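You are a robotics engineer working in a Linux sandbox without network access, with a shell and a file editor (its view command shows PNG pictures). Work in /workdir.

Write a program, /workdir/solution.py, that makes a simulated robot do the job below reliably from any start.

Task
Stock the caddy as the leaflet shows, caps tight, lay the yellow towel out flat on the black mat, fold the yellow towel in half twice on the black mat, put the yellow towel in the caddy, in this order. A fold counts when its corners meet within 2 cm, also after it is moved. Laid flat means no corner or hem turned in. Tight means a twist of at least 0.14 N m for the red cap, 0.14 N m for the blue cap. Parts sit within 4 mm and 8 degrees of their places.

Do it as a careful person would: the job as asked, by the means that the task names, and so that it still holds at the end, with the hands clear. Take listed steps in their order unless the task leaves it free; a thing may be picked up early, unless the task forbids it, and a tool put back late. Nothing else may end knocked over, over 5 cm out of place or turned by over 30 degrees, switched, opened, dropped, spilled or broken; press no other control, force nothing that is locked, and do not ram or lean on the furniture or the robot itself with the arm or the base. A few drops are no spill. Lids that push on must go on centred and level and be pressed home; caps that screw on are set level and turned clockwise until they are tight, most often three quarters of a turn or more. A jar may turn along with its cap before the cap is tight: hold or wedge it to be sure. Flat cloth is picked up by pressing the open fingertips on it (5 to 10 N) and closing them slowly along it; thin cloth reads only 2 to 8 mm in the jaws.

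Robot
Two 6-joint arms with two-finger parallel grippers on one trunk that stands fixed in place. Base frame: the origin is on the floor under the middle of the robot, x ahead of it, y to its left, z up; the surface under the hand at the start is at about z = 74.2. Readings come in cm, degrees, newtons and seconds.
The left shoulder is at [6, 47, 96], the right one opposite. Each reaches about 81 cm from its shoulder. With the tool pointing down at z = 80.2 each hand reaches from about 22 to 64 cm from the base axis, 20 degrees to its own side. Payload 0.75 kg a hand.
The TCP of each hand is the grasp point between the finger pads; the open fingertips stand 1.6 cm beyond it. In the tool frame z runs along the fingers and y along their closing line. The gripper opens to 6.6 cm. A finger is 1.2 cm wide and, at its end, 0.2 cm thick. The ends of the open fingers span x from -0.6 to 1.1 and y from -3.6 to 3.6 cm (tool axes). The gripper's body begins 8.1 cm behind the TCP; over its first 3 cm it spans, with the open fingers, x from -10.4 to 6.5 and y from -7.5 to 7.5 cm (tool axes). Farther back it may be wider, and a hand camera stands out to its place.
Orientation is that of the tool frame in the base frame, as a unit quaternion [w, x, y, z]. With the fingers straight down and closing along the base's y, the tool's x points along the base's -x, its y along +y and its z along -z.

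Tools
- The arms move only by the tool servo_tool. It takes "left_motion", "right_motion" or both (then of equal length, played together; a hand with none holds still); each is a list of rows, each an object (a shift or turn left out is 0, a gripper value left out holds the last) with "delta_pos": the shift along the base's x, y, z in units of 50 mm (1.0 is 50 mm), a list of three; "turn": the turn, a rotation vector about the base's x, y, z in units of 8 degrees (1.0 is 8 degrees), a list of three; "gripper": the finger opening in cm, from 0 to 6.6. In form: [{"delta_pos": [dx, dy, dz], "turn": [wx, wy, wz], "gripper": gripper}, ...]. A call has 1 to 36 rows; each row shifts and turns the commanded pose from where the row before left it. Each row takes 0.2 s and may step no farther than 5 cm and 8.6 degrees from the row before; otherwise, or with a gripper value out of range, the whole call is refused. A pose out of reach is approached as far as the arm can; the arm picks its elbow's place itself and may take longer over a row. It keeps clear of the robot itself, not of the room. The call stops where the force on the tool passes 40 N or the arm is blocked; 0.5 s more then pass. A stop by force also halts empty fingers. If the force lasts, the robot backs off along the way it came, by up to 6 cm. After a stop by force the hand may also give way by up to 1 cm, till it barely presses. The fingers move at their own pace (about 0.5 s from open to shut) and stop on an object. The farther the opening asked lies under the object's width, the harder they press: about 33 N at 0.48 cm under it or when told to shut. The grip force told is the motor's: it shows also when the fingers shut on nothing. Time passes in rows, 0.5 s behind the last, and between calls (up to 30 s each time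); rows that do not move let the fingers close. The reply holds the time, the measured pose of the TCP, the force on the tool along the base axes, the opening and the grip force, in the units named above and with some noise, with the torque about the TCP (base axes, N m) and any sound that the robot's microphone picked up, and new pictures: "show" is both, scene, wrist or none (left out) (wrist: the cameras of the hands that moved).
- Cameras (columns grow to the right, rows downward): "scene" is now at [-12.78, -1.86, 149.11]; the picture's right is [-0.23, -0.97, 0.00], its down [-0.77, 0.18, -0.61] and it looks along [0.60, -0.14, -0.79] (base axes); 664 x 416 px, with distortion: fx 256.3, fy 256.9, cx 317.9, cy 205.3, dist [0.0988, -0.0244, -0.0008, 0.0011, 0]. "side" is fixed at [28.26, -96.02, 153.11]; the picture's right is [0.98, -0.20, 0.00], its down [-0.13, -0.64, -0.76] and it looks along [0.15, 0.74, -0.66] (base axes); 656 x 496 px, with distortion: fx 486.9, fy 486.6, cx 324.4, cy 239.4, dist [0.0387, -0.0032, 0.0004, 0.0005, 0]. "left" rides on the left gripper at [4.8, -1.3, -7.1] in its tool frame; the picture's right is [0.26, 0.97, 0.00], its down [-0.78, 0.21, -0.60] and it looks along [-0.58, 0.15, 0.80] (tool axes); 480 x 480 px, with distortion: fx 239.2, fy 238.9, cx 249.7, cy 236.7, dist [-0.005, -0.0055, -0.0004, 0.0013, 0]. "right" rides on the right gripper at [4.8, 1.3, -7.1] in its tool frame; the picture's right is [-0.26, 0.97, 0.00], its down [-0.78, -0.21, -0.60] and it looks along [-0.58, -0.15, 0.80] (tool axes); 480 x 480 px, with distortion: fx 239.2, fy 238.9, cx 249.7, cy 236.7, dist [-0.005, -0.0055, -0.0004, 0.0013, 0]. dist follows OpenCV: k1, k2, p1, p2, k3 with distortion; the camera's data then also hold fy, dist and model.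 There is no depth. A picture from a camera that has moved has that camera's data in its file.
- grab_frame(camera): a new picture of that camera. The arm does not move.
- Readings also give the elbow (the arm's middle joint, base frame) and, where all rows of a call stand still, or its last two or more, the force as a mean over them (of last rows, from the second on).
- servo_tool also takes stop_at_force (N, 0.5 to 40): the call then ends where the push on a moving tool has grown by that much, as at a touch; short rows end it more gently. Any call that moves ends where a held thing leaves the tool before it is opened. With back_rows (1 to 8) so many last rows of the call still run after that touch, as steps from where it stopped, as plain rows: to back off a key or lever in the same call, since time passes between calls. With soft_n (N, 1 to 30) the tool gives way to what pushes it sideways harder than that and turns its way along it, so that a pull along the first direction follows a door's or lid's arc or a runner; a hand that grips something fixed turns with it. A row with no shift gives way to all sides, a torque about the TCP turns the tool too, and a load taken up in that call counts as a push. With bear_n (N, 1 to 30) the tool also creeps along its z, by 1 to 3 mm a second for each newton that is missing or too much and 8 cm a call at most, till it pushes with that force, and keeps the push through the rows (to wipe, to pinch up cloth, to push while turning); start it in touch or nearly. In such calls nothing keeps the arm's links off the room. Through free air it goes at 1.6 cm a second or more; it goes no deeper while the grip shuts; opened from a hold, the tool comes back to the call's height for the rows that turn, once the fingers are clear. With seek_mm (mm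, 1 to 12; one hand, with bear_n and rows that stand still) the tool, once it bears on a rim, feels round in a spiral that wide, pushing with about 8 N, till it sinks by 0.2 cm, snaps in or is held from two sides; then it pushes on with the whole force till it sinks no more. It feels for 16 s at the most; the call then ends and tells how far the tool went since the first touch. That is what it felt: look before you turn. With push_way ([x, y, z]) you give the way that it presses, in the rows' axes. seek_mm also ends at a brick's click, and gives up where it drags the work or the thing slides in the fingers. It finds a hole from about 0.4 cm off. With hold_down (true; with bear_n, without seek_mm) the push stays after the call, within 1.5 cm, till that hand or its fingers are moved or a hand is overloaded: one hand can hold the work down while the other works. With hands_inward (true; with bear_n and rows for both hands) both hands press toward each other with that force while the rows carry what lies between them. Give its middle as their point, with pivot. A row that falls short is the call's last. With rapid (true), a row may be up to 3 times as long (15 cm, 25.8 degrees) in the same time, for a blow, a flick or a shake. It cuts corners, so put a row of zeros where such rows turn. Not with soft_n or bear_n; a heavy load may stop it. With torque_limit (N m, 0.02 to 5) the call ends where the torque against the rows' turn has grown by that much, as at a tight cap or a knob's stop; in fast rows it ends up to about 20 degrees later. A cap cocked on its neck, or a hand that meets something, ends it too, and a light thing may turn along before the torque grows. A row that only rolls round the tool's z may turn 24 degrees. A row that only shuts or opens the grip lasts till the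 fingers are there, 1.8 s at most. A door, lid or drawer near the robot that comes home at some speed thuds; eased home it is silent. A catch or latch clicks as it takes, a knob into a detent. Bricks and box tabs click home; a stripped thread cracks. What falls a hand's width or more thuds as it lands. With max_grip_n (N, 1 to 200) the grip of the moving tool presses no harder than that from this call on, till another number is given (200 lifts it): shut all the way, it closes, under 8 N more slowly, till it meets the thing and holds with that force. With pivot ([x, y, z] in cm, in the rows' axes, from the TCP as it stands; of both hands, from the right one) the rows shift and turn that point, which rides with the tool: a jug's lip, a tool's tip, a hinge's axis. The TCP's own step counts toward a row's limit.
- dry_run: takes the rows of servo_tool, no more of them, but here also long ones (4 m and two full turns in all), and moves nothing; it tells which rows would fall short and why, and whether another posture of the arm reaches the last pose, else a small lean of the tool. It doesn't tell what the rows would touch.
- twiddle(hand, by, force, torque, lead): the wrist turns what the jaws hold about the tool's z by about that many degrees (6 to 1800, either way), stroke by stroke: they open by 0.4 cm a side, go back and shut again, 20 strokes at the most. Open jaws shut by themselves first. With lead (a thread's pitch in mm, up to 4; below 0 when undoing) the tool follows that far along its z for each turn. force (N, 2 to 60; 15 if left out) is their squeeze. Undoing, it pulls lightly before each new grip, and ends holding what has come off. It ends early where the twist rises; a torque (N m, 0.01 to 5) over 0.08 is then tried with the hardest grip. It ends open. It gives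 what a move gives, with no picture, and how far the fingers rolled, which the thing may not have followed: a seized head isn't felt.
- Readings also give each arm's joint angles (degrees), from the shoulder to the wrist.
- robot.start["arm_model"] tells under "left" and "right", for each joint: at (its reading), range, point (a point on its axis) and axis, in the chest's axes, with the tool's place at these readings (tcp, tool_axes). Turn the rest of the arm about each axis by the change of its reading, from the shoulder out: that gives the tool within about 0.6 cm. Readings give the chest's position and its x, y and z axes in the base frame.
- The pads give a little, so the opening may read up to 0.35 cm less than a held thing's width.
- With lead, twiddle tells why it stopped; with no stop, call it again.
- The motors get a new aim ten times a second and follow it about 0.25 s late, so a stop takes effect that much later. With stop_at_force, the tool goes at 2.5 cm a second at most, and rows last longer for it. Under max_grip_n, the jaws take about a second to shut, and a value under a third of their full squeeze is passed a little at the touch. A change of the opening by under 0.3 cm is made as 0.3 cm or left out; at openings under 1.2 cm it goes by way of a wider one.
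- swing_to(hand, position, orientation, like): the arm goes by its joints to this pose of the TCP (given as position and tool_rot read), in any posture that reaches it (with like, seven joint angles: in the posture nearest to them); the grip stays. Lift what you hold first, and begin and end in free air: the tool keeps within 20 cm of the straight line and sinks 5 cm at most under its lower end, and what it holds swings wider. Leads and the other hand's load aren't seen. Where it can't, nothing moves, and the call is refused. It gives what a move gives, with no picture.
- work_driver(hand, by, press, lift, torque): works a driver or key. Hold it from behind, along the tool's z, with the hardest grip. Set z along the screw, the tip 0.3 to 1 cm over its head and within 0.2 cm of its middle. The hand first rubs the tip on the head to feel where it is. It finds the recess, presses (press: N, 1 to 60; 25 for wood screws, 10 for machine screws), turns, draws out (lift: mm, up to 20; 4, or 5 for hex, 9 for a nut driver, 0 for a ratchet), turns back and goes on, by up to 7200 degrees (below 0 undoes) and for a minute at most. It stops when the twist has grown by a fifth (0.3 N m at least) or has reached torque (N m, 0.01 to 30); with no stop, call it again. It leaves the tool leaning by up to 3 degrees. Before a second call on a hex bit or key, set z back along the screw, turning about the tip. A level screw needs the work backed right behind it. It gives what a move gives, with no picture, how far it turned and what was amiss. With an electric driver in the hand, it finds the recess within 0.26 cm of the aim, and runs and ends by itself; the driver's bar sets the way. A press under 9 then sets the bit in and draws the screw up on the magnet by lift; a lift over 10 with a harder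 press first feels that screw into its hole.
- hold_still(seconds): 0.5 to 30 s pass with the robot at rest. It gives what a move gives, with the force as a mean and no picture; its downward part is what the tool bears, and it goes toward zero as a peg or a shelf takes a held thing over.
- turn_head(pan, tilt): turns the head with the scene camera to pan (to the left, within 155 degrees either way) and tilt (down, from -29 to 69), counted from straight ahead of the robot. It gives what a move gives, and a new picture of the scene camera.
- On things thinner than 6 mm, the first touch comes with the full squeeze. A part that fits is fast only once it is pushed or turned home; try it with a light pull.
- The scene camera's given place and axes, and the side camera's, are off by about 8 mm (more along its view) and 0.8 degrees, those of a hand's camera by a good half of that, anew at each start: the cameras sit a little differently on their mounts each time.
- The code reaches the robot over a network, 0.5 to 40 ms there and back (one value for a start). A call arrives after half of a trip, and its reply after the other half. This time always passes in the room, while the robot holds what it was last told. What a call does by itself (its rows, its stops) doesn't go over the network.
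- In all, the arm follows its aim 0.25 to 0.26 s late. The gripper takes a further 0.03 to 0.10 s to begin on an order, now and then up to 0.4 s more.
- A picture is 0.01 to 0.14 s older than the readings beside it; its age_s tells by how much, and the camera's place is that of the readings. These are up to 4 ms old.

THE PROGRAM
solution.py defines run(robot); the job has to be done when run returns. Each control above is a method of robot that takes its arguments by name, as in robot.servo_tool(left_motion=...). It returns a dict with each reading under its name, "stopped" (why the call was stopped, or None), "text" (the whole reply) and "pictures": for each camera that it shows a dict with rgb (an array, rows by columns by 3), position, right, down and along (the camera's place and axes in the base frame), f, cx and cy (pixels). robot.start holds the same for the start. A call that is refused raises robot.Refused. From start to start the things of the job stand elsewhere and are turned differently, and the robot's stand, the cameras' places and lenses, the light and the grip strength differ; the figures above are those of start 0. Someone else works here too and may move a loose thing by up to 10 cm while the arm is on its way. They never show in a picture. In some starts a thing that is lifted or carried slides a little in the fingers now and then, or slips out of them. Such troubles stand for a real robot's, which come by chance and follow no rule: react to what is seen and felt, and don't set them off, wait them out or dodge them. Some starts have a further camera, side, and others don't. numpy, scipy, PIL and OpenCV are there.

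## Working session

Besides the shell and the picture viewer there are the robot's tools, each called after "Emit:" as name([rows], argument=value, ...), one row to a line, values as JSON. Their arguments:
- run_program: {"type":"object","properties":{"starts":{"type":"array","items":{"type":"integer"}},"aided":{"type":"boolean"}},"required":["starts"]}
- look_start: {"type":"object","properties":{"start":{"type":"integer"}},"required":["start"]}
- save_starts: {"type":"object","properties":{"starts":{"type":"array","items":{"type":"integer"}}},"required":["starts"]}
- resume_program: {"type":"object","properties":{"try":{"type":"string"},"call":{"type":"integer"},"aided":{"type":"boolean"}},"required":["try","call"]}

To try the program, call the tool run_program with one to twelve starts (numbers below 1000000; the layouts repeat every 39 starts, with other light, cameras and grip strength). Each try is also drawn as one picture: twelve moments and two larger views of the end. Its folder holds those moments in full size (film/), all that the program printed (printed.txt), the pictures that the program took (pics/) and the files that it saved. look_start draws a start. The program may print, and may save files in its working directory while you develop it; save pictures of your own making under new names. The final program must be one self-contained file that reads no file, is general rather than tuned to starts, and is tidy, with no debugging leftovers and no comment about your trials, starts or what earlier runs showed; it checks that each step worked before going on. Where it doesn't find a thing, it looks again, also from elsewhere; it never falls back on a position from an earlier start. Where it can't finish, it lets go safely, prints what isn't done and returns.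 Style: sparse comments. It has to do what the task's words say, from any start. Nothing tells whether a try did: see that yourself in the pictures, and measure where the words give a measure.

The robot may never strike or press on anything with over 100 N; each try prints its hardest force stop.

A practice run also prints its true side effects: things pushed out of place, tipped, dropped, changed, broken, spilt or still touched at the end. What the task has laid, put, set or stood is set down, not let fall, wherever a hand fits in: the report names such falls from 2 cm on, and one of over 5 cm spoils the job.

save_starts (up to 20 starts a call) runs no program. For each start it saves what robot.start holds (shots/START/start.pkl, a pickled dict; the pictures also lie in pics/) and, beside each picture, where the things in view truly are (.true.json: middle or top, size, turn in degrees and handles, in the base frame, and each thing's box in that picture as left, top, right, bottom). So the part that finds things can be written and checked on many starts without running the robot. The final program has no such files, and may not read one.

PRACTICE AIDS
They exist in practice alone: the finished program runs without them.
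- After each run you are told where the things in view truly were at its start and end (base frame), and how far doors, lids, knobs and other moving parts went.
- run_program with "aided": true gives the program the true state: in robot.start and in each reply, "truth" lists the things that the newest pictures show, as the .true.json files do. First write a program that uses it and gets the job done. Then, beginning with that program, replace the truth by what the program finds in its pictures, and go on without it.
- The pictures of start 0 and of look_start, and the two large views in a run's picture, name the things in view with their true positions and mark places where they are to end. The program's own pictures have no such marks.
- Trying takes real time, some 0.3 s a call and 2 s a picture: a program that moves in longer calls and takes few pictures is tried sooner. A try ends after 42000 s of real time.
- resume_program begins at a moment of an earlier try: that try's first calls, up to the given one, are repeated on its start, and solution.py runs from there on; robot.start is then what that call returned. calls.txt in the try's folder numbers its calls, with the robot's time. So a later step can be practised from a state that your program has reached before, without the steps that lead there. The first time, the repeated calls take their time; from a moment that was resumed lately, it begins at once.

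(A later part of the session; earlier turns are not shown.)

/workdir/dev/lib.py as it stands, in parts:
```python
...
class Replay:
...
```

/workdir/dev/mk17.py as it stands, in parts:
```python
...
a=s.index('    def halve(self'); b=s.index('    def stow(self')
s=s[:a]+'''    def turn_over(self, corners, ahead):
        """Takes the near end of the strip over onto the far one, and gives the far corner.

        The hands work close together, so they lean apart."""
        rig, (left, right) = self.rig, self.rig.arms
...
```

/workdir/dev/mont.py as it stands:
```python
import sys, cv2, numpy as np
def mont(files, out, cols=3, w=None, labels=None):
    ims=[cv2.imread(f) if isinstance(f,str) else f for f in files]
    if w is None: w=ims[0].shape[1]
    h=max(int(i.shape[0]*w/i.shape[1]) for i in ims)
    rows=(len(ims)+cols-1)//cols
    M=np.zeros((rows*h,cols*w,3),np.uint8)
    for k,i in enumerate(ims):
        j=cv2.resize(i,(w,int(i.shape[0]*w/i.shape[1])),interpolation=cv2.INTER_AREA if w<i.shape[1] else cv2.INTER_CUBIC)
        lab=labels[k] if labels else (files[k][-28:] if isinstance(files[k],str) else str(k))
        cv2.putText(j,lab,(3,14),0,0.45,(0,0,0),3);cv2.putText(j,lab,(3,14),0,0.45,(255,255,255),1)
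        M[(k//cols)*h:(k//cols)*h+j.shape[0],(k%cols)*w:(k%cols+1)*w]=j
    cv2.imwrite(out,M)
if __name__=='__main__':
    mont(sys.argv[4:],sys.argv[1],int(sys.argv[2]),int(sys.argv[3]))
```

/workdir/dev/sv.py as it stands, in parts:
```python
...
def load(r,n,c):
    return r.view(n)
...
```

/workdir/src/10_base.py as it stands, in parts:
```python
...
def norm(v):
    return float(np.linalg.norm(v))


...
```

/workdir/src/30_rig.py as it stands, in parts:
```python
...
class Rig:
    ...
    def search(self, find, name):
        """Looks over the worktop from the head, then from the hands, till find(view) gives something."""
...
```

```bash
cd /workdir; for s in 3 5 7 16; do echo "== $s"; grep -B7 -m1 "FAIL stopped" runs/062_start$s/notes.txt | sed 's/open .*//' | cut -c1-330; done; echo; sed -n '/^598 FAIL/,/^649 /p' runs/062_start12/notes.txt | cut -c1-220
```

```text
== 3
453 @down right 
454 
456 @freed left 
457 @freed right 
463 pressed [-0.14 -0.15 0.21] [62.72 -17.58 74.60]
466 @patted right 
467 RESYNC right stopped in row 22 (right hand): the force on the tool passed its limit at 40 N (the readings are from after the stop); the commanded pose is now the measured one
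467 FAIL stopped in row 22 (right hand): the force on the tool passed its limit at 40 N (the readings are from after the stop); the commanded pose is now the measured one
== 5
476 @down right 
477 
479 @freed left 
480 @freed right 
486 pressed [-0.16 -0.10 0.09] [62.92 -18.21 74.72]
489 @patted right 
490 RESYNC right stopped in row 24 (right hand): the force on the tool passed its limit at 40 N (the readings are from after the stop); the commanded pose is now the measured one
490 FAIL stopped in row 24 (right hand): the force on the tool passed its limit at 40 N (the readings are from after the stop); the commanded pose is now the measured one
== 7
497 @down right 
498 
500 @freed left 
501 @freed right 
507 pressed [-0.24 -0.17 0.11] [65.70 -15.84 74.70]
510 @patted right 
511 RESYNC right stopped in row 24 (right hand): the force on the tool passed its limit at 40 N (the readings are from after the stop); the commanded pose is now the measured one
511 FAIL stopped in row 24 (right hand): the force on the tool passed its limit at 40 N (the readings are from after the stop); the commanded pose is now the measured one
== 16
598 @down right 
599 
601 @freed left 
602 @freed right 
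608 pressed [-0.28 -0.02 0.06] [64.64 -16.40 74.75]
611 @patted right 
612 RESYNC right stopped in row 23 (right hand): the force on the tool passed its limit at 40 N (the readings are from after the stop); the commanded pose is now the measured one
612 FAIL stopped in row 23 (right hand): the force on the tool passed its limit at 40 N (the readings are from after the stop); the commanded pose is now the measured one

598 FAIL a corner of the towel slips out of the fingers
599 led [44.06 -24.15 77.24] 0.34
602 @down right open 0.14 top 79.8 own [[41.5,-23.3,76.6],[45.5,-22.5,74.3],[44.2,-25.2,76.5],[44.5,-25.6,78.5]]
603 open [0.13 0.10 -0.03]
605 @freed right open 0.15 top 79.8 own [[40.3,-23.9,76.5],[45.4,-22.5,74.3],[44.5,-26.0,75.9],[43.9,-27.6,78.2]]
608 @survey 162.19 open 0.15 top 79.8 own [[40.3,-23.9,76.5],[45.4,-22.5,74.3],[44.5,-26.0,75.9],[43.9,-27.6,78.1]]
608 state 162.19 0.00 [9.33 8.00 11.64 14.43] 2.68 True 810.60 [42.75 -26.75] [50.75 -27.00] [53.75 -15.75] [39.50 -18.00]
608 judged False False 0 0
615 pressed [-0.19 -0.15 0.17] [46.95 -20.84 74.73]
617 squeeze 33.30 22.50
618 @shut right open 0.14 top 79.4 own [[41.5,-23.5,78.1],[45.4,-22.5,74.2],[44.0,-25.7,77.8],[44.3,-26.9,78.3]]
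619 grip [0.20 0.16 0.00] 0.99 21.80
620 led [37.73 14.09 119.66] 0.96
622 @hang  open 0.1 top 124.6 own [[36.8,7.2,116.0],[40.7,16.8,101.2],[39.7,8.2,117.4],[40.9,7.3,117.4]]
623 led [37.24 -31.05 84.62] 0.94
624 @glance 177.00 open 0.1 top 89.6 own [[37.5,-37.5,89.0],[38.7,-27.3,74.6],[40.1,-36.3,87.4],[41.8,-36.7,87.6]]
624 kite 13.54 [45.00 -26.75 74.40] -116.44 126.87
625 led [37.18 -26.38 75.95] 0.94
628 @down right open 0.13 top 79.5 own [[38.5,-31.8,78.4],[38.5,-27.4,74.2],[41.0,-30.8,78.2],[42.3,-31.1,77.7]]
629 open [0.21 0.18 0.19]
631 @freed right open 0.13 top 84.0 own [[36.8,-33.7,81.8],[38.5,-27.4,74.3],[39.3,-32.3,82.1],[40.7,-33.1,82.3]]
634 FAIL the towel is not where it was
649 FAIL the towel is not in sight
```

```bash
cd /workdir; python3 - <<'E'
exec(open('/workdir/dev/lib.py').read())
for s,n in((3,467),(5,490),(0,452),(10,485)):
    L=pickle.load(open(f'runs/062_start{s}/log.pkl','rb'))
    for k in (n-3,n-1,n):
        while 'right_position' not in L[k]['reply']: k-=1
        r=L[k]['reply']; print(s,k,L[k]['call'],len(L[k]['args'].get('right_motion',[])),r['right_position'],r['right_joint angles'],r['right_ft_force'],r['right_elbow'])
L=pickle.load(open(f'runs/062_start3/log.pkl','rb'))
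print(L[467]['reply']['text'][:900])
p=np.array(L[465]['reply']['right_position'])
for row in L[467]['args']['right_motion']:
    p=p+5*np.array(row['delta_pos']); print(p,8*np.array(row['turn']))
r=Replay('062_start12')
for n in range(628,636):
    e=r.log[n]; t=[x for x in e['reply'].get('truth') or [] if 'towel' in x['name']]
    print(n,e['call'],e['reply'].get('left_position'),e['reply'].get('right_position'),e['reply'].get('right_grip_width'),t and t[0]['own_corners'])
mont([r.files[k] for k in sorted(r.files) if 628<=k[0]<=636][:6],'v/a.png',3,420)
E
```

```text
3 464 servo_tool 6 [63.18, -17.48, 75.84] [21.0, 65.1, 0.0, 43.6, 25.2, 55.9, 107.5] [-11.1, -4.4, 11.1] [33.7, -36.3, 103.19]
3 465 servo_tool 4 [62.93, -17.62, 78.75] [21.1, 62.4, 0.0, 42.9, 23.4, 60.1, 110.6] [7.3, 2.7, -5.7] [33.39, -36.41, 104.59]
3 467 servo_tool 33 [63.19, -17.22, 84.96] [25.2, 64.5, 0.0, 24.2, 7.6, 77.4, -24.9] [-7.3, -2.9, -0.3] [32.8, -34.41, 103.51]
5 487 servo_tool 6 [63.16, -18.49, 76.11] [19.8, 66.4, 0.0, 40.1, 25.5, 61.0, 106.6] [-0.3, -0.8, 9.2] [34.11, -36.9, 102.51]
5 488 servo_tool 4 [62.77, -18.71, 78.9] [19.7, 63.9, 0.0, 39.4, 24.3, 65.5, 109.0] [8.1, 2.6, -4.9] [33.81, -37.01, 103.82]
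5 490 servo_tool 33 [63.04, -18.5, 84.23] [24.2, 67.1, 0.0, 20.1, 7.6, 81.9, -47.8] [17.5, 8.3, -3.3] [33.31, -34.7, 102.21]
0 449 servo_tool 6 [62.3, -18.93, 76.17] [20.4, 65.5, 0.0, 40.9, 22.1, 63.2, 116.3] [-14.3, -5.5, 10.6] [33.91, -36.6, 102.99]
0 450 servo_tool 4 [61.79, -19.15, 79.24] [20.4, 62.8, 0.0, 40.0, 21.2, 68.4, 118.5] [6.0, 2.4, -5.4] [33.58, -36.81, 104.4]
0 452 servo_tool 33 [61.27, -19.41, 80.43] [26.3, 64.6, 0.0, 31.6, 0.8, 77.2, -105.3] [5.5, 3.5, -4.2] [32.61, -33.9, 103.5]
10 482 servo_tool 6 [60.6, -18.52, 75.88] [21.2, 66.1, 0.0, 39.8, 21.8, 67.9, 103.8] [-8.8, -4.6, 11.5] [33.79, -36.21, 102.69]
10 483 servo_tool 4 [60.26, -18.75, 79.03] [21.2, 62.8, 0.0, 40.1, 21.0, 71.7, 105.6] [12.4, 5.0, -5.0] [33.38, -36.39, 104.42]
10 485 servo_tool 31 [59.84, -18.97, 81.37] [25.0, 71.1, 0.0, 16.9, 7.7, 91.0, -38.4] [-4.3, -2.8, 1.3] [33.52, -34.18, 100.11]
clock: 625.0
left_position: [22.01, 53.92, 105.58]
left_tool_rot: [0.009, -0.169, 0.986, -0.008]
left_ft_force: [-1.1, -0.2, -1.6]
left_torque: [0.03, 0.08, 0.02]
left_grip_width: 2.18
left_finger_force: 0.0
left_joint angles: [-24.7, -36.0, 0.0, 122.6, 1.2, 92.6, -5.3]
left_elbow: [-5.59, 41.62, 123.8]
right_position: [63.19, -17.22, 84.96]
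right_tool_rot: [0.121, -0.413, 0.9, 0.067]
right_ft_force: [-7.3, -2.9, -0.3]
right_torque: [-0.13, 0.13, 0.04]
right_grip_width: 6.6
right_finger_force: 0.2
right_joint angles: [25.2, 64.5, 0.0, 24.2, 7.6, 77.4, -24.9]
right_elbow: [32.8, -34.41, 103.51]
right joints allow a turn about the tool's z of: [200.0, -150.0]
chest position: [-0.03, -0.0, 96.01]
chest axes: [[1.0, 0.0, 0.0], [0.0, 1.0, 0.0], [0.0, 0.0, 1.0]]
head pan, tilt: [-6.0, 48.1]
stops so far: 1, the hardest at 40 N
stopped in row 22 (right hand): the force on the tool passed its li
[ 62.67 -17.77  78.88] [-0.92  1.33 -0.32]
[ 62.66 -17.76  78.93] [-1.63 -2.79  7.36]
[ 62.65 -17.76  78.97] [-1.63 -2.79  7.36]
[ 62.65 -17.75  79.02] [-1.63 -2.79  7.36]
[ 62.64 -17.74  79.07] [-1.63 -2.79  7.36]
[ 62.63 -17.74  79.11] [-1.63 -2.79  7.36]
[ 62.62 -17.73  79.16] [-1.63 -2.79  7.36]
[ 62.62 -17.73  79.21] [-1.63 -2.79  7.36]
[ 62.61 -17.72  79.25] [-1.63 -2.79  7.36]
[ 62.6  -17.71  79.3 ] [-1.63 -2.79  7.36]
[ 62.59 -17.71  79.35] [-1.63 -2.79  7.36]
[ 62.58 -17.7   79.39] [-1.63 -2.79  7.36]
[ 62.58 -17.7   79.44] [-1.63 -2.79  7.36]
[ 62.57 -17.69  79.49] [-1.63 -2.79  7.36]
[ 62.56 -17.68  79.53] [-1.63 -2.79  7.36]
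[ 62.55 -17.68  79.58] [-1.63 -2.79  7.36]
[ 62.54 -17.67  79.63] [-2.13 -1.55  7.55]
[ 62.53 -17.66  79.67] [-2.13 -1.55  7.55]
[ 62.52 -17.65  79.72] [-2.13 -1.55  7.55]
[ 62.51 -17.65  79.77] [-2.13 -1.55  7.55]
[ 62.5  -17.64  79.81] [-2.13 -1.55  7.55]
[ 62.49 -17.63  79.86] [-2.13 -1.55  7.55]
[ 62.47 -17.62  79.9 ] [-2.13 -1.55  7.55]
[ 62.46 -17.61  79.95] [-2.13 -1.55  7.55]
[ 62.45 -17.61  80.  ] [-2.13 -1.55  7.55]
[ 62.44 -17.6   80.04] [-2.13 -1.55  7.55]
[ 62.43 -17.59  80.09] [-2.13 -1.55  7.55]
[ 62.42 -17.58  80.13] [-2.13 -1.55  7.55]
[ 62.4  -17.57  80.18] [-2.13 -1.55  7.55]
[ 62.39 -17.57  80.22] [-2.13 -1.55  7.55]
[ 62.38 -17.56  80.27] [-2.13 -1.55  7.55]
[ 62.38 -17.56  80.27] [0. 0. 0.]
[ 62.38 -17.56  80.27] [0. 0. 0.]
628 grab_frame None None None [[38.5, -31.8, 78.4], [38.5, -27.4, 74.2], [41.0, -30.8, 78.2], [42.3, -31.1, 77.7]]
629 servo_tool [22.18, 54.42, 106.08] [37.74, -25.21, 76.56] 2.13 [[38.2, -31.6, 79.0], [38.5, -27.4, 74.2], [40.7, -30.7, 78.9], [42.3, -30.9, 78.8]]
630 servo_tool [22.18, 54.42, 106.08] [37.21, -25.54, 82.86] 2.16 [[36.8, -33.7, 81.7], [38.5, -27.4, 74.3], [39.3, -32.3, 82.1], [40.8, -33.1, 82.3]]
631 grab_frame None None None [[36.8, -33.7, 81.8], [38.5, -27.4, 74.3], [39.3, -32.3, 82.1], [40.7, -33.1, 82.3]]
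632 servo_tool [22.18, 54.42, 106.09] [22.52, -53.34, 105.28] 2.16 [[16.1, -50.1, 100.8], [20.0, -54.0, 83.6], [16.5, -52.0, 100.1], [14.9, -53.0, 100.1]]
633 servo_tool [22.18, 54.42, 106.09] [44.79, -27.46, 83.04] 6.59 [[-1.5, -40.7, 0.2], [16.0, -53.3, 3.5], [19.3, -49.5, 0.4], [1.2, -46.6, 0.1]]
634 grab_frame None None None [[-1.5, -40.7, 0.2], [16.0, -53.3, 3.5], [19.3, -49.5, 0.4], [1.2, -46.6, 0.1]]
635 servo_tool [22.18, 54.42, 106.09] [44.7, -27.51, 82.85] 3.01 [[-1.5, -40.7, 0.2], [16.0, -53.3, 3.5], [19.3, -49.5, 0.4], [1.2, -46.6, 0.1]]
```

View /workdir/v/a.png

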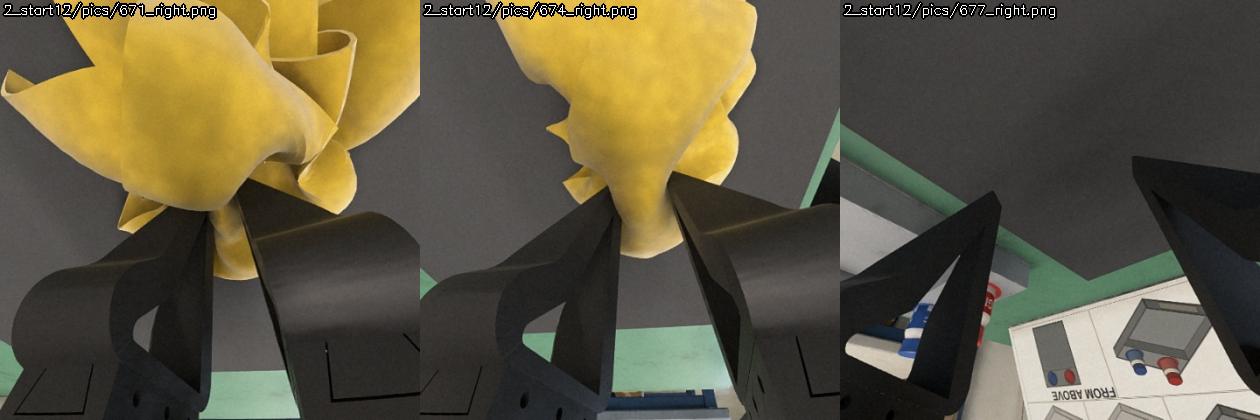

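```bash
cd /workdir; for s in 3 5 7 14 16 26 30 36; do echo "== $s"; python3 - $s <<'E'
import sys,re,json,numpy as np
L=open(f'runs/062_start{sys.argv[1]}/notes.txt').read().split('\n')
for i,l in enumerate(L):
    if ' FAIL' in l: print('   ',l[:60])
    if ' judged' in l:
        k=max(j for j in range(i) if ' state ' in L[j]); w=L[k].split()
        m=re.search(r'open (\S+) top (\S+) own (\[\[.*\]\])',L[k-1]); c=np.array(json.loads(m.group(3)))
        s=[round(float(np.linalg.norm(c[j]-c[j-1])),1) for j in range(4)]
        print(' '.join(w[2:11]),'|',' '.join(l.split()[2:]),'| open',m.group(1),'top',m.group(2),s, 'LATE' if 'LATE' in L[i+1] else '')
E
done
```

```text
== 3
281.25 -25.02 [26.41 4.01 24.19 9.40] 4.16 False 352.90 | False False 0 0 | open 0.23 top 79.6 [14.5, 11.5, 10.2, 21.2] 
1039.44 2.90 [31.85 31.20 29.30 31.77] 1.54 False 503.60 | True False 0.64 0.60 | open 0.94 top 76.4 [30.6, 32.2, 32.6, 29.7] 
1109.94 0.00 [32.00 31.75 31.02 32.26] 1.18 True 566.20 | True True 0.67 0.42 | open 0.99 top 75.3 [32.2, 32.4, 32.0, 31.4] 
    467 FAIL stopped in row 22 (right hand): the force on the to
576.38 2.60 [14.83 32.78 15.00 34.29] 1.54 True 631.10 | False False 0 0 | open 0.51 top 75.6 [32.3, 1.7, 32.2, 0.9] 
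824.12 -2.12 [26.58 31.87 26.04 25.85] 4.01 False 760.50 | False False 0 0 | open 0.75 top 77.4 [21.9, 26.2, 31.1, 23.3] 
998.81 -8.62 [31.33 31.20 30.50 25.77] 2.19 False 798.40 | False False 0 0 | open 0.88 top 76.7 [23.3, 29.6, 32.0, 31.3] 
1091.56 0.00 [32.02 31.52 31.00 30.25] 1.88 True 859.80 | True False 0.95 0.36 | open 0.97 top 75.3 [32.2, 31.1, 31.8, 31.6] 
1104.12 2.12 [32.28 31.87 31.10 30.79] 1.90 True 908.40 | True False 0.65 0.30 | open 0.99 top 75.3 [32.0, 31.8, 32.0, 32.0] LATE
== 5
233.31 -3.47 [22.30 14.99 17.56 5.88] 2.76 False 341.80 | False False 0 0 | open 0.21 top 79.5 [15.3, 11.7, 4.4, 23.0] 
1088.69 0.00 [31.77 32.01 31.77 31.76] 1.37 False 516.60 | True True 1.30 0.63 | open 0.99 top 75.7 [32.3, 30.8, 31.0, 32.2] 
1102.81 0.00 [31.01 31.50 32.00 32.50] 1.18 True 594.00 | True True 0.50 0.64 | open 1.0 top 75.7 [31.5, 32.1, 32.0, 32.2] 
    490 FAIL stopped in row 24 (right hand): the force on the to
567.69 2.31 [15.03 32.81 14.50 33.53] 1.35 True 661.90 | False False 0 0 | open 0.51 top 75.6 [31.8, 0.8, 32.2, 1.6] 
1055.94 0.82 [31.77 31.31 30.50 31.76] 1.08 False 829.90 | True True 0.36 0.41 | open 0.98 top 75.3 [32.4, 32.6, 31.0, 31.9] 
1048.44 -2.86 [29.76 29.90 31.67 32.27] 1.68 True 892.70 | True False 0.56 1.17 | open 0.96 top 75.7 [29.5, 31.9, 32.3, 30.2] 
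1041.12 5.83 [32.19 26.64 32.76 30.95] 3.03 False 929.50 | False False 0 0 | open 0.92 top 76.6 [30.4, 32.2, 32.1, 23.9] 
1098.56 0.00 [33.00 30.51 31.52 31.76] 1.52 True 991.20 | True True 0.92 0.36 | open 1.0 top 75.2 [31.7, 32.3, 32.5, 31.7] LATE
== 7
215.44 -22.62 [22.56 2.57 20.55 10.70] 4.01 False 336.40 | False False 0 0 | open 0.19 top 81.2 [16.0, 10.5, 4.1, 21.9] 
917.12 6.91 [28.41 30.02 29.06 28.85] 3.21 False 476.40 | False False 0 0 | open 0.84 top 77.4 [29.7, 25.7, 30.8, 26.9] 
1090.00 -2.63 [32.53 32.00 30.50 30.35] 1.71 False 548.40 | True True 1.38 0.34 | open 0.99 top 75.5 [32.1, 31.9, 30.4, 31.8] 
1084.81 -0.63 [32.04 32.25 31.01 30.04] 1.88 True 607.00 | True False 1.32 0.65 | open 0.99 top 75.3 [31.3, 31.4, 30.6, 31.3] LATE
    511 FAIL stopped in row 24 (right hand): the force on the to
    513 FAIL stopped in row 3 (right hand): the force on the too
567.56 5.29 [15.13 32.39 15.03 33.39] 1.26 True 673.00 | False False 0 0 | open 0.51 top 75.5 [31.3, 1.1, 32.0, 1.0] 
1036.88 0.00 [31.56 32.56 28.01 29.79] 1.84 False 850.50 | True False 0.89 0.67 | open 0.92 top 75.8 [31.9, 32.5, 30.7, 28.1] 
1084.50 0.00 [29.76 30.29 32.35 33.51] 1.86 True 919.20 | True False 0.50 0.50 | open 0.96 top 75.7 [30.4, 32.4, 32.3, 32.1] 
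1097.75 -2.42 [32.05 30.29 32.47 32.27] 1.85 True 964.20 | True False 0.41 0.56 | open 0.98 top 75.6 [31.4, 32.2, 32.4, 31.9] LATE
== 14
    42 FAIL the red bottle is not where it was
234.50 -11.56 [23.03 5.62 19.28 12.65] 3.42 False 340.90 | False False 0 0 | open 0.23 top 79.6 [17.2, 11.3, 5.1, 24.4] 
1043.56 -4.28 [30.95 32.64 31.50 29.34] 1.46 False 486.40 | True False 0.60 0.68 | open 0.95 top 75.9 [29.7, 31.8, 32.4, 31.9] 
1102.19 0.60 [31.77 31.77 32.04 31.27] 1.23 True 531.50 | True True 0.43 0.36 | open 0.99 top 75.4 [31.9, 32.4, 32.4, 31.9] 
    588 FAIL the corners of the second fold don't meet
305.44 0.00 [16.01 16.52 15.52 17.79] 1.66 True 764.90 | False False 0 0 | open 0.28 top 76.1 [0.9, 2.6, 1.0, 2.3] 
1047.06 -1.74 [30.79 31.27 30.54 31.27] 1.73 False 982.00 | True False 2.37 0.56 | open 0.94 top 77.7 [31.1, 28.8, 29.8, 31.6] 
1102.56 2.22 [32.25 33.27 31.85 31.26] 1.17 True 1043.30 | True True 0.18 1.07 | open 0.98 top 76.2 [30.9, 32.0, 32.0, 30.7] LATE
== 16
252.06 -10.49 [25.25 3.50 19.84 11.93] 4.10 False 337.50 | False False 0 0 | open 0.2 top 80.0 [18.1, 10.3, 6.6, 23.9] 
1075.62 1.97 [31.30 32.80 31.35 32.05] 1.39 False 507.90 | True True 0.66 1.11 | open 0.98 top 75.1 [30.8, 32.3, 31.6, 30.9] 
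1083.25 2.91 [30.78 32.53 31.87 31.10] 1.60 True 582.20 | True True 0.35 1.63 | open 0.99 top 75.4 [29.6, 32.3, 32.2, 30.1] 
    474 FAIL the towel doesn't come into the fingers
1082.38 1.97 [30.75 33.27 31.62 30.80] 1.34 False 661.90 | True True 0.41 1.76 | open 0.99 top 75.2 [29.4, 32.4, 32.1, 30.2] LATE
1078.50 4.21 [31.00 32.77 31.89 30.07] 1.81 True 742.70 | True False 0.45 2.07 | open 0.98 top 75.9 [29.5, 32.1, 32.2, 30.0] LATE
    612 FAIL stopped in row 23 (right hand): the force on the to
553.31 3.37 [14.02 32.25 15.05 34.26] 1.75 True 808.70 | False False 0 0 | open 0.5 top 76.0 [29.2, 1.2, 32.4, 2.9] 
807.12 -1.15 [19.01 31.75 27.29 32.53] 1.87 False 978.40 | False False 0 0 | open 0.74 top 76.0 [29.5, 25.4, 30.4, 10.6] 
== 26
246.88 -36.12 [22.85 4.16 22.89 10.63] 4.09 False 339.90 | False False 0 0 | open 0.19 top 80.2 [16.7, 11.3, 4.2, 22.6] 
861.44 0.00 [23.00 33.27 27.06 31.25] 1.25 False 504.50 | False False 0 0 | open 0.78 top 77.4 [18.2, 26.2, 25.6, 31.4] 
909.62 -2.35 [30.76 25.56 26.62 32.08] 3.65 False 649.40 | False False 0 0 | open 0.82 top 77.5 [30.9, 22.9, 26.6, 31.9] 
1066.31 0.70 [31.50 32.06 30.53 31.27] 2.26 True 710.90 | True False 1.51 0.74 | open 0.97 top 75.9 [32.2, 30.4, 30.3, 31.2] LATE
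== 30
206.88 -29.58 [17.79 10.28 18.05 12.20] 2.54 False 329.90 | False False 0 0 | open 0.19 top 80.3 [18.5, 10.6, 5.8, 22.5] 
834.38 9.82 [21.74 32.52 28.73 31.04] 1.10 False 491.90 | False False 0 0 | open 0.78 top 76.4 [17.4, 31.5, 28.6, 31.3] 
881.50 -1.61 [28.09 29.02 27.00 31.56] 3.06 False 621.00 | False False 0 0 | open 0.83 top 77.2 [28.9, 28.7, 26.3, 31.9] 
1065.25 1.95 [31.50 32.78 30.87 30.51] 1.26 False 681.40 | True True 1.21 0.50 | open 0.97 top 75.9 [29.7, 31.0, 32.1, 30.4] LATE
1070.88 -1.02 [31.00 31.27 31.50 32.01] 1.18 True 741.60 | True True 1.37 0.52 | open 0.98 top 75.6 [30.5, 30.7, 31.4, 31.0] LATE
    745 FAIL the corners of the second fold don't meet
285.31 0.00 [16.32 16.25 14.75 17.79] 0.82 True 951.90 | False False 0 0 | open 0.27 top 77.6 [4.7, 2.4, 3.7, 3.9] 
924.50 1.44 [31.30 28.30 31.02 29.04] 1.65 False 1084.70 | False False 0 0 | open 0.88 top 77.1 [27.9, 29.9, 28.4, 31.7] 
== 36
256.31 -29.58 [18.02 10.82 18.58 13.45] 2.60 False 337.80 | False False 0 0 | open 0.24 top 80.6 [17.3, 10.3, 6.7, 22.4] 
1081.06 2.44 [31.52 33.31 30.85 32.02] 1.11 False 497.20 | True True 0.40 0.42 | open 0.98 top 75.6 [32.1, 31.5, 31.6, 32.3] 
1083.81 -4.51 [31.80 31.60 31.58 32.12] 1.02 True 570.30 | True True 0.43 0.45 | open 0.97 top 75.6 [32.3, 32.3, 30.4, 32.0] 
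    598 FAIL the corners of the second fold don't meet
295.12 0.00 [15.00 16.50 15.00 16.75] 1.18 True 780.10 | False False 0 0 | open 0.27 top 77.1 [2.7, 4.3, 2.7, 2.2] 
977.31 5.34 [30.67 30.67 29.55 32.08] 2.08 False 940.00 | True False 0.38 0.64 | open 0.88 top 76.2 [30.2, 30.9, 31.6, 29.7] 
1061.75 2.01 [30.29 31.52 30.50 33.03] 1.63 True 986.20 | True True 0.99 0.23 | open 0.96 top 75.7 [31.3, 31.0, 32.3, 31.4] 
```

```bash
cd /workdir; python3 - <<'E'
exec(open('/workdir/dev/lib.py').read())
fs=[];lab=[]
for s in (0,10,20,26):
    r=Replay(f'062_start{s}'); L=[l.split() for l in open(r.dir+'/notes.txt') if l.split()[0].isdigit()]
    e=next(i for i,w in enumerate(L) if w[1]=='errors')
    a=[w for w in L[:e] if w[1]=='@sight'][-1]; b=[w for w in L[e:] if w[1]=='@freed'][-1]; c=[w for w in L[e:] if w[1]=='@patted'][-1]; d=[w for w in L[e:] if w[1]=='@sight'][-1]
    for w in (a,b,c,d):
        fs.append(r.files[int(w[0]),'right']); lab.append(f'{s} {w[1]}')
    print(s,' '.join(d)[:230])
mont(fs,'v/a.png',4,400,lab)
E
```

```text
0 625 @sight right [30.29 -52.37 74.40] [29.78 -52.18 74.40] [29.49 -51.89 74.40] open 0.17 top 79.0 own [[29.4,-51.9,74.5],[29.6,-52.1,74.6],[30.0,-52.6,75.2],[29.2,-51.3,74.5]]
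10 660 @sight right [30.72 -50.01 74.40] [30.71 -51.67 74.40] [30.92 -52.48 74.40] open 0.2 top 78.7 own [[30.5,-52.5,74.5],[30.0,-50.8,74.9],[30.2,-50.4,76.3],[30.1,-51.0,74.7]]
20 639 @sight right [31.24 -65.49 74.40] [31.42 -66.39 74.40] [30.46 -66.29 74.40] open 0.18 top 79.0 own [[31.4,-67.4,75.2],[29.5,-66.4,75.0],[29.7,-66.4,74.5],[30.0,-66.0,76.1]]
26 748 @sight right [35.39 -61.87 74.40] [35.33 -63.31 74.40] [35.98 -63.13 74.40] open 0.19 top 78.3 own [[35.7,-62.7,74.5],[38.1,-63.9,75.8],[34.9,-61.7,74.8],[35.7,-62.9,74.8]]
```

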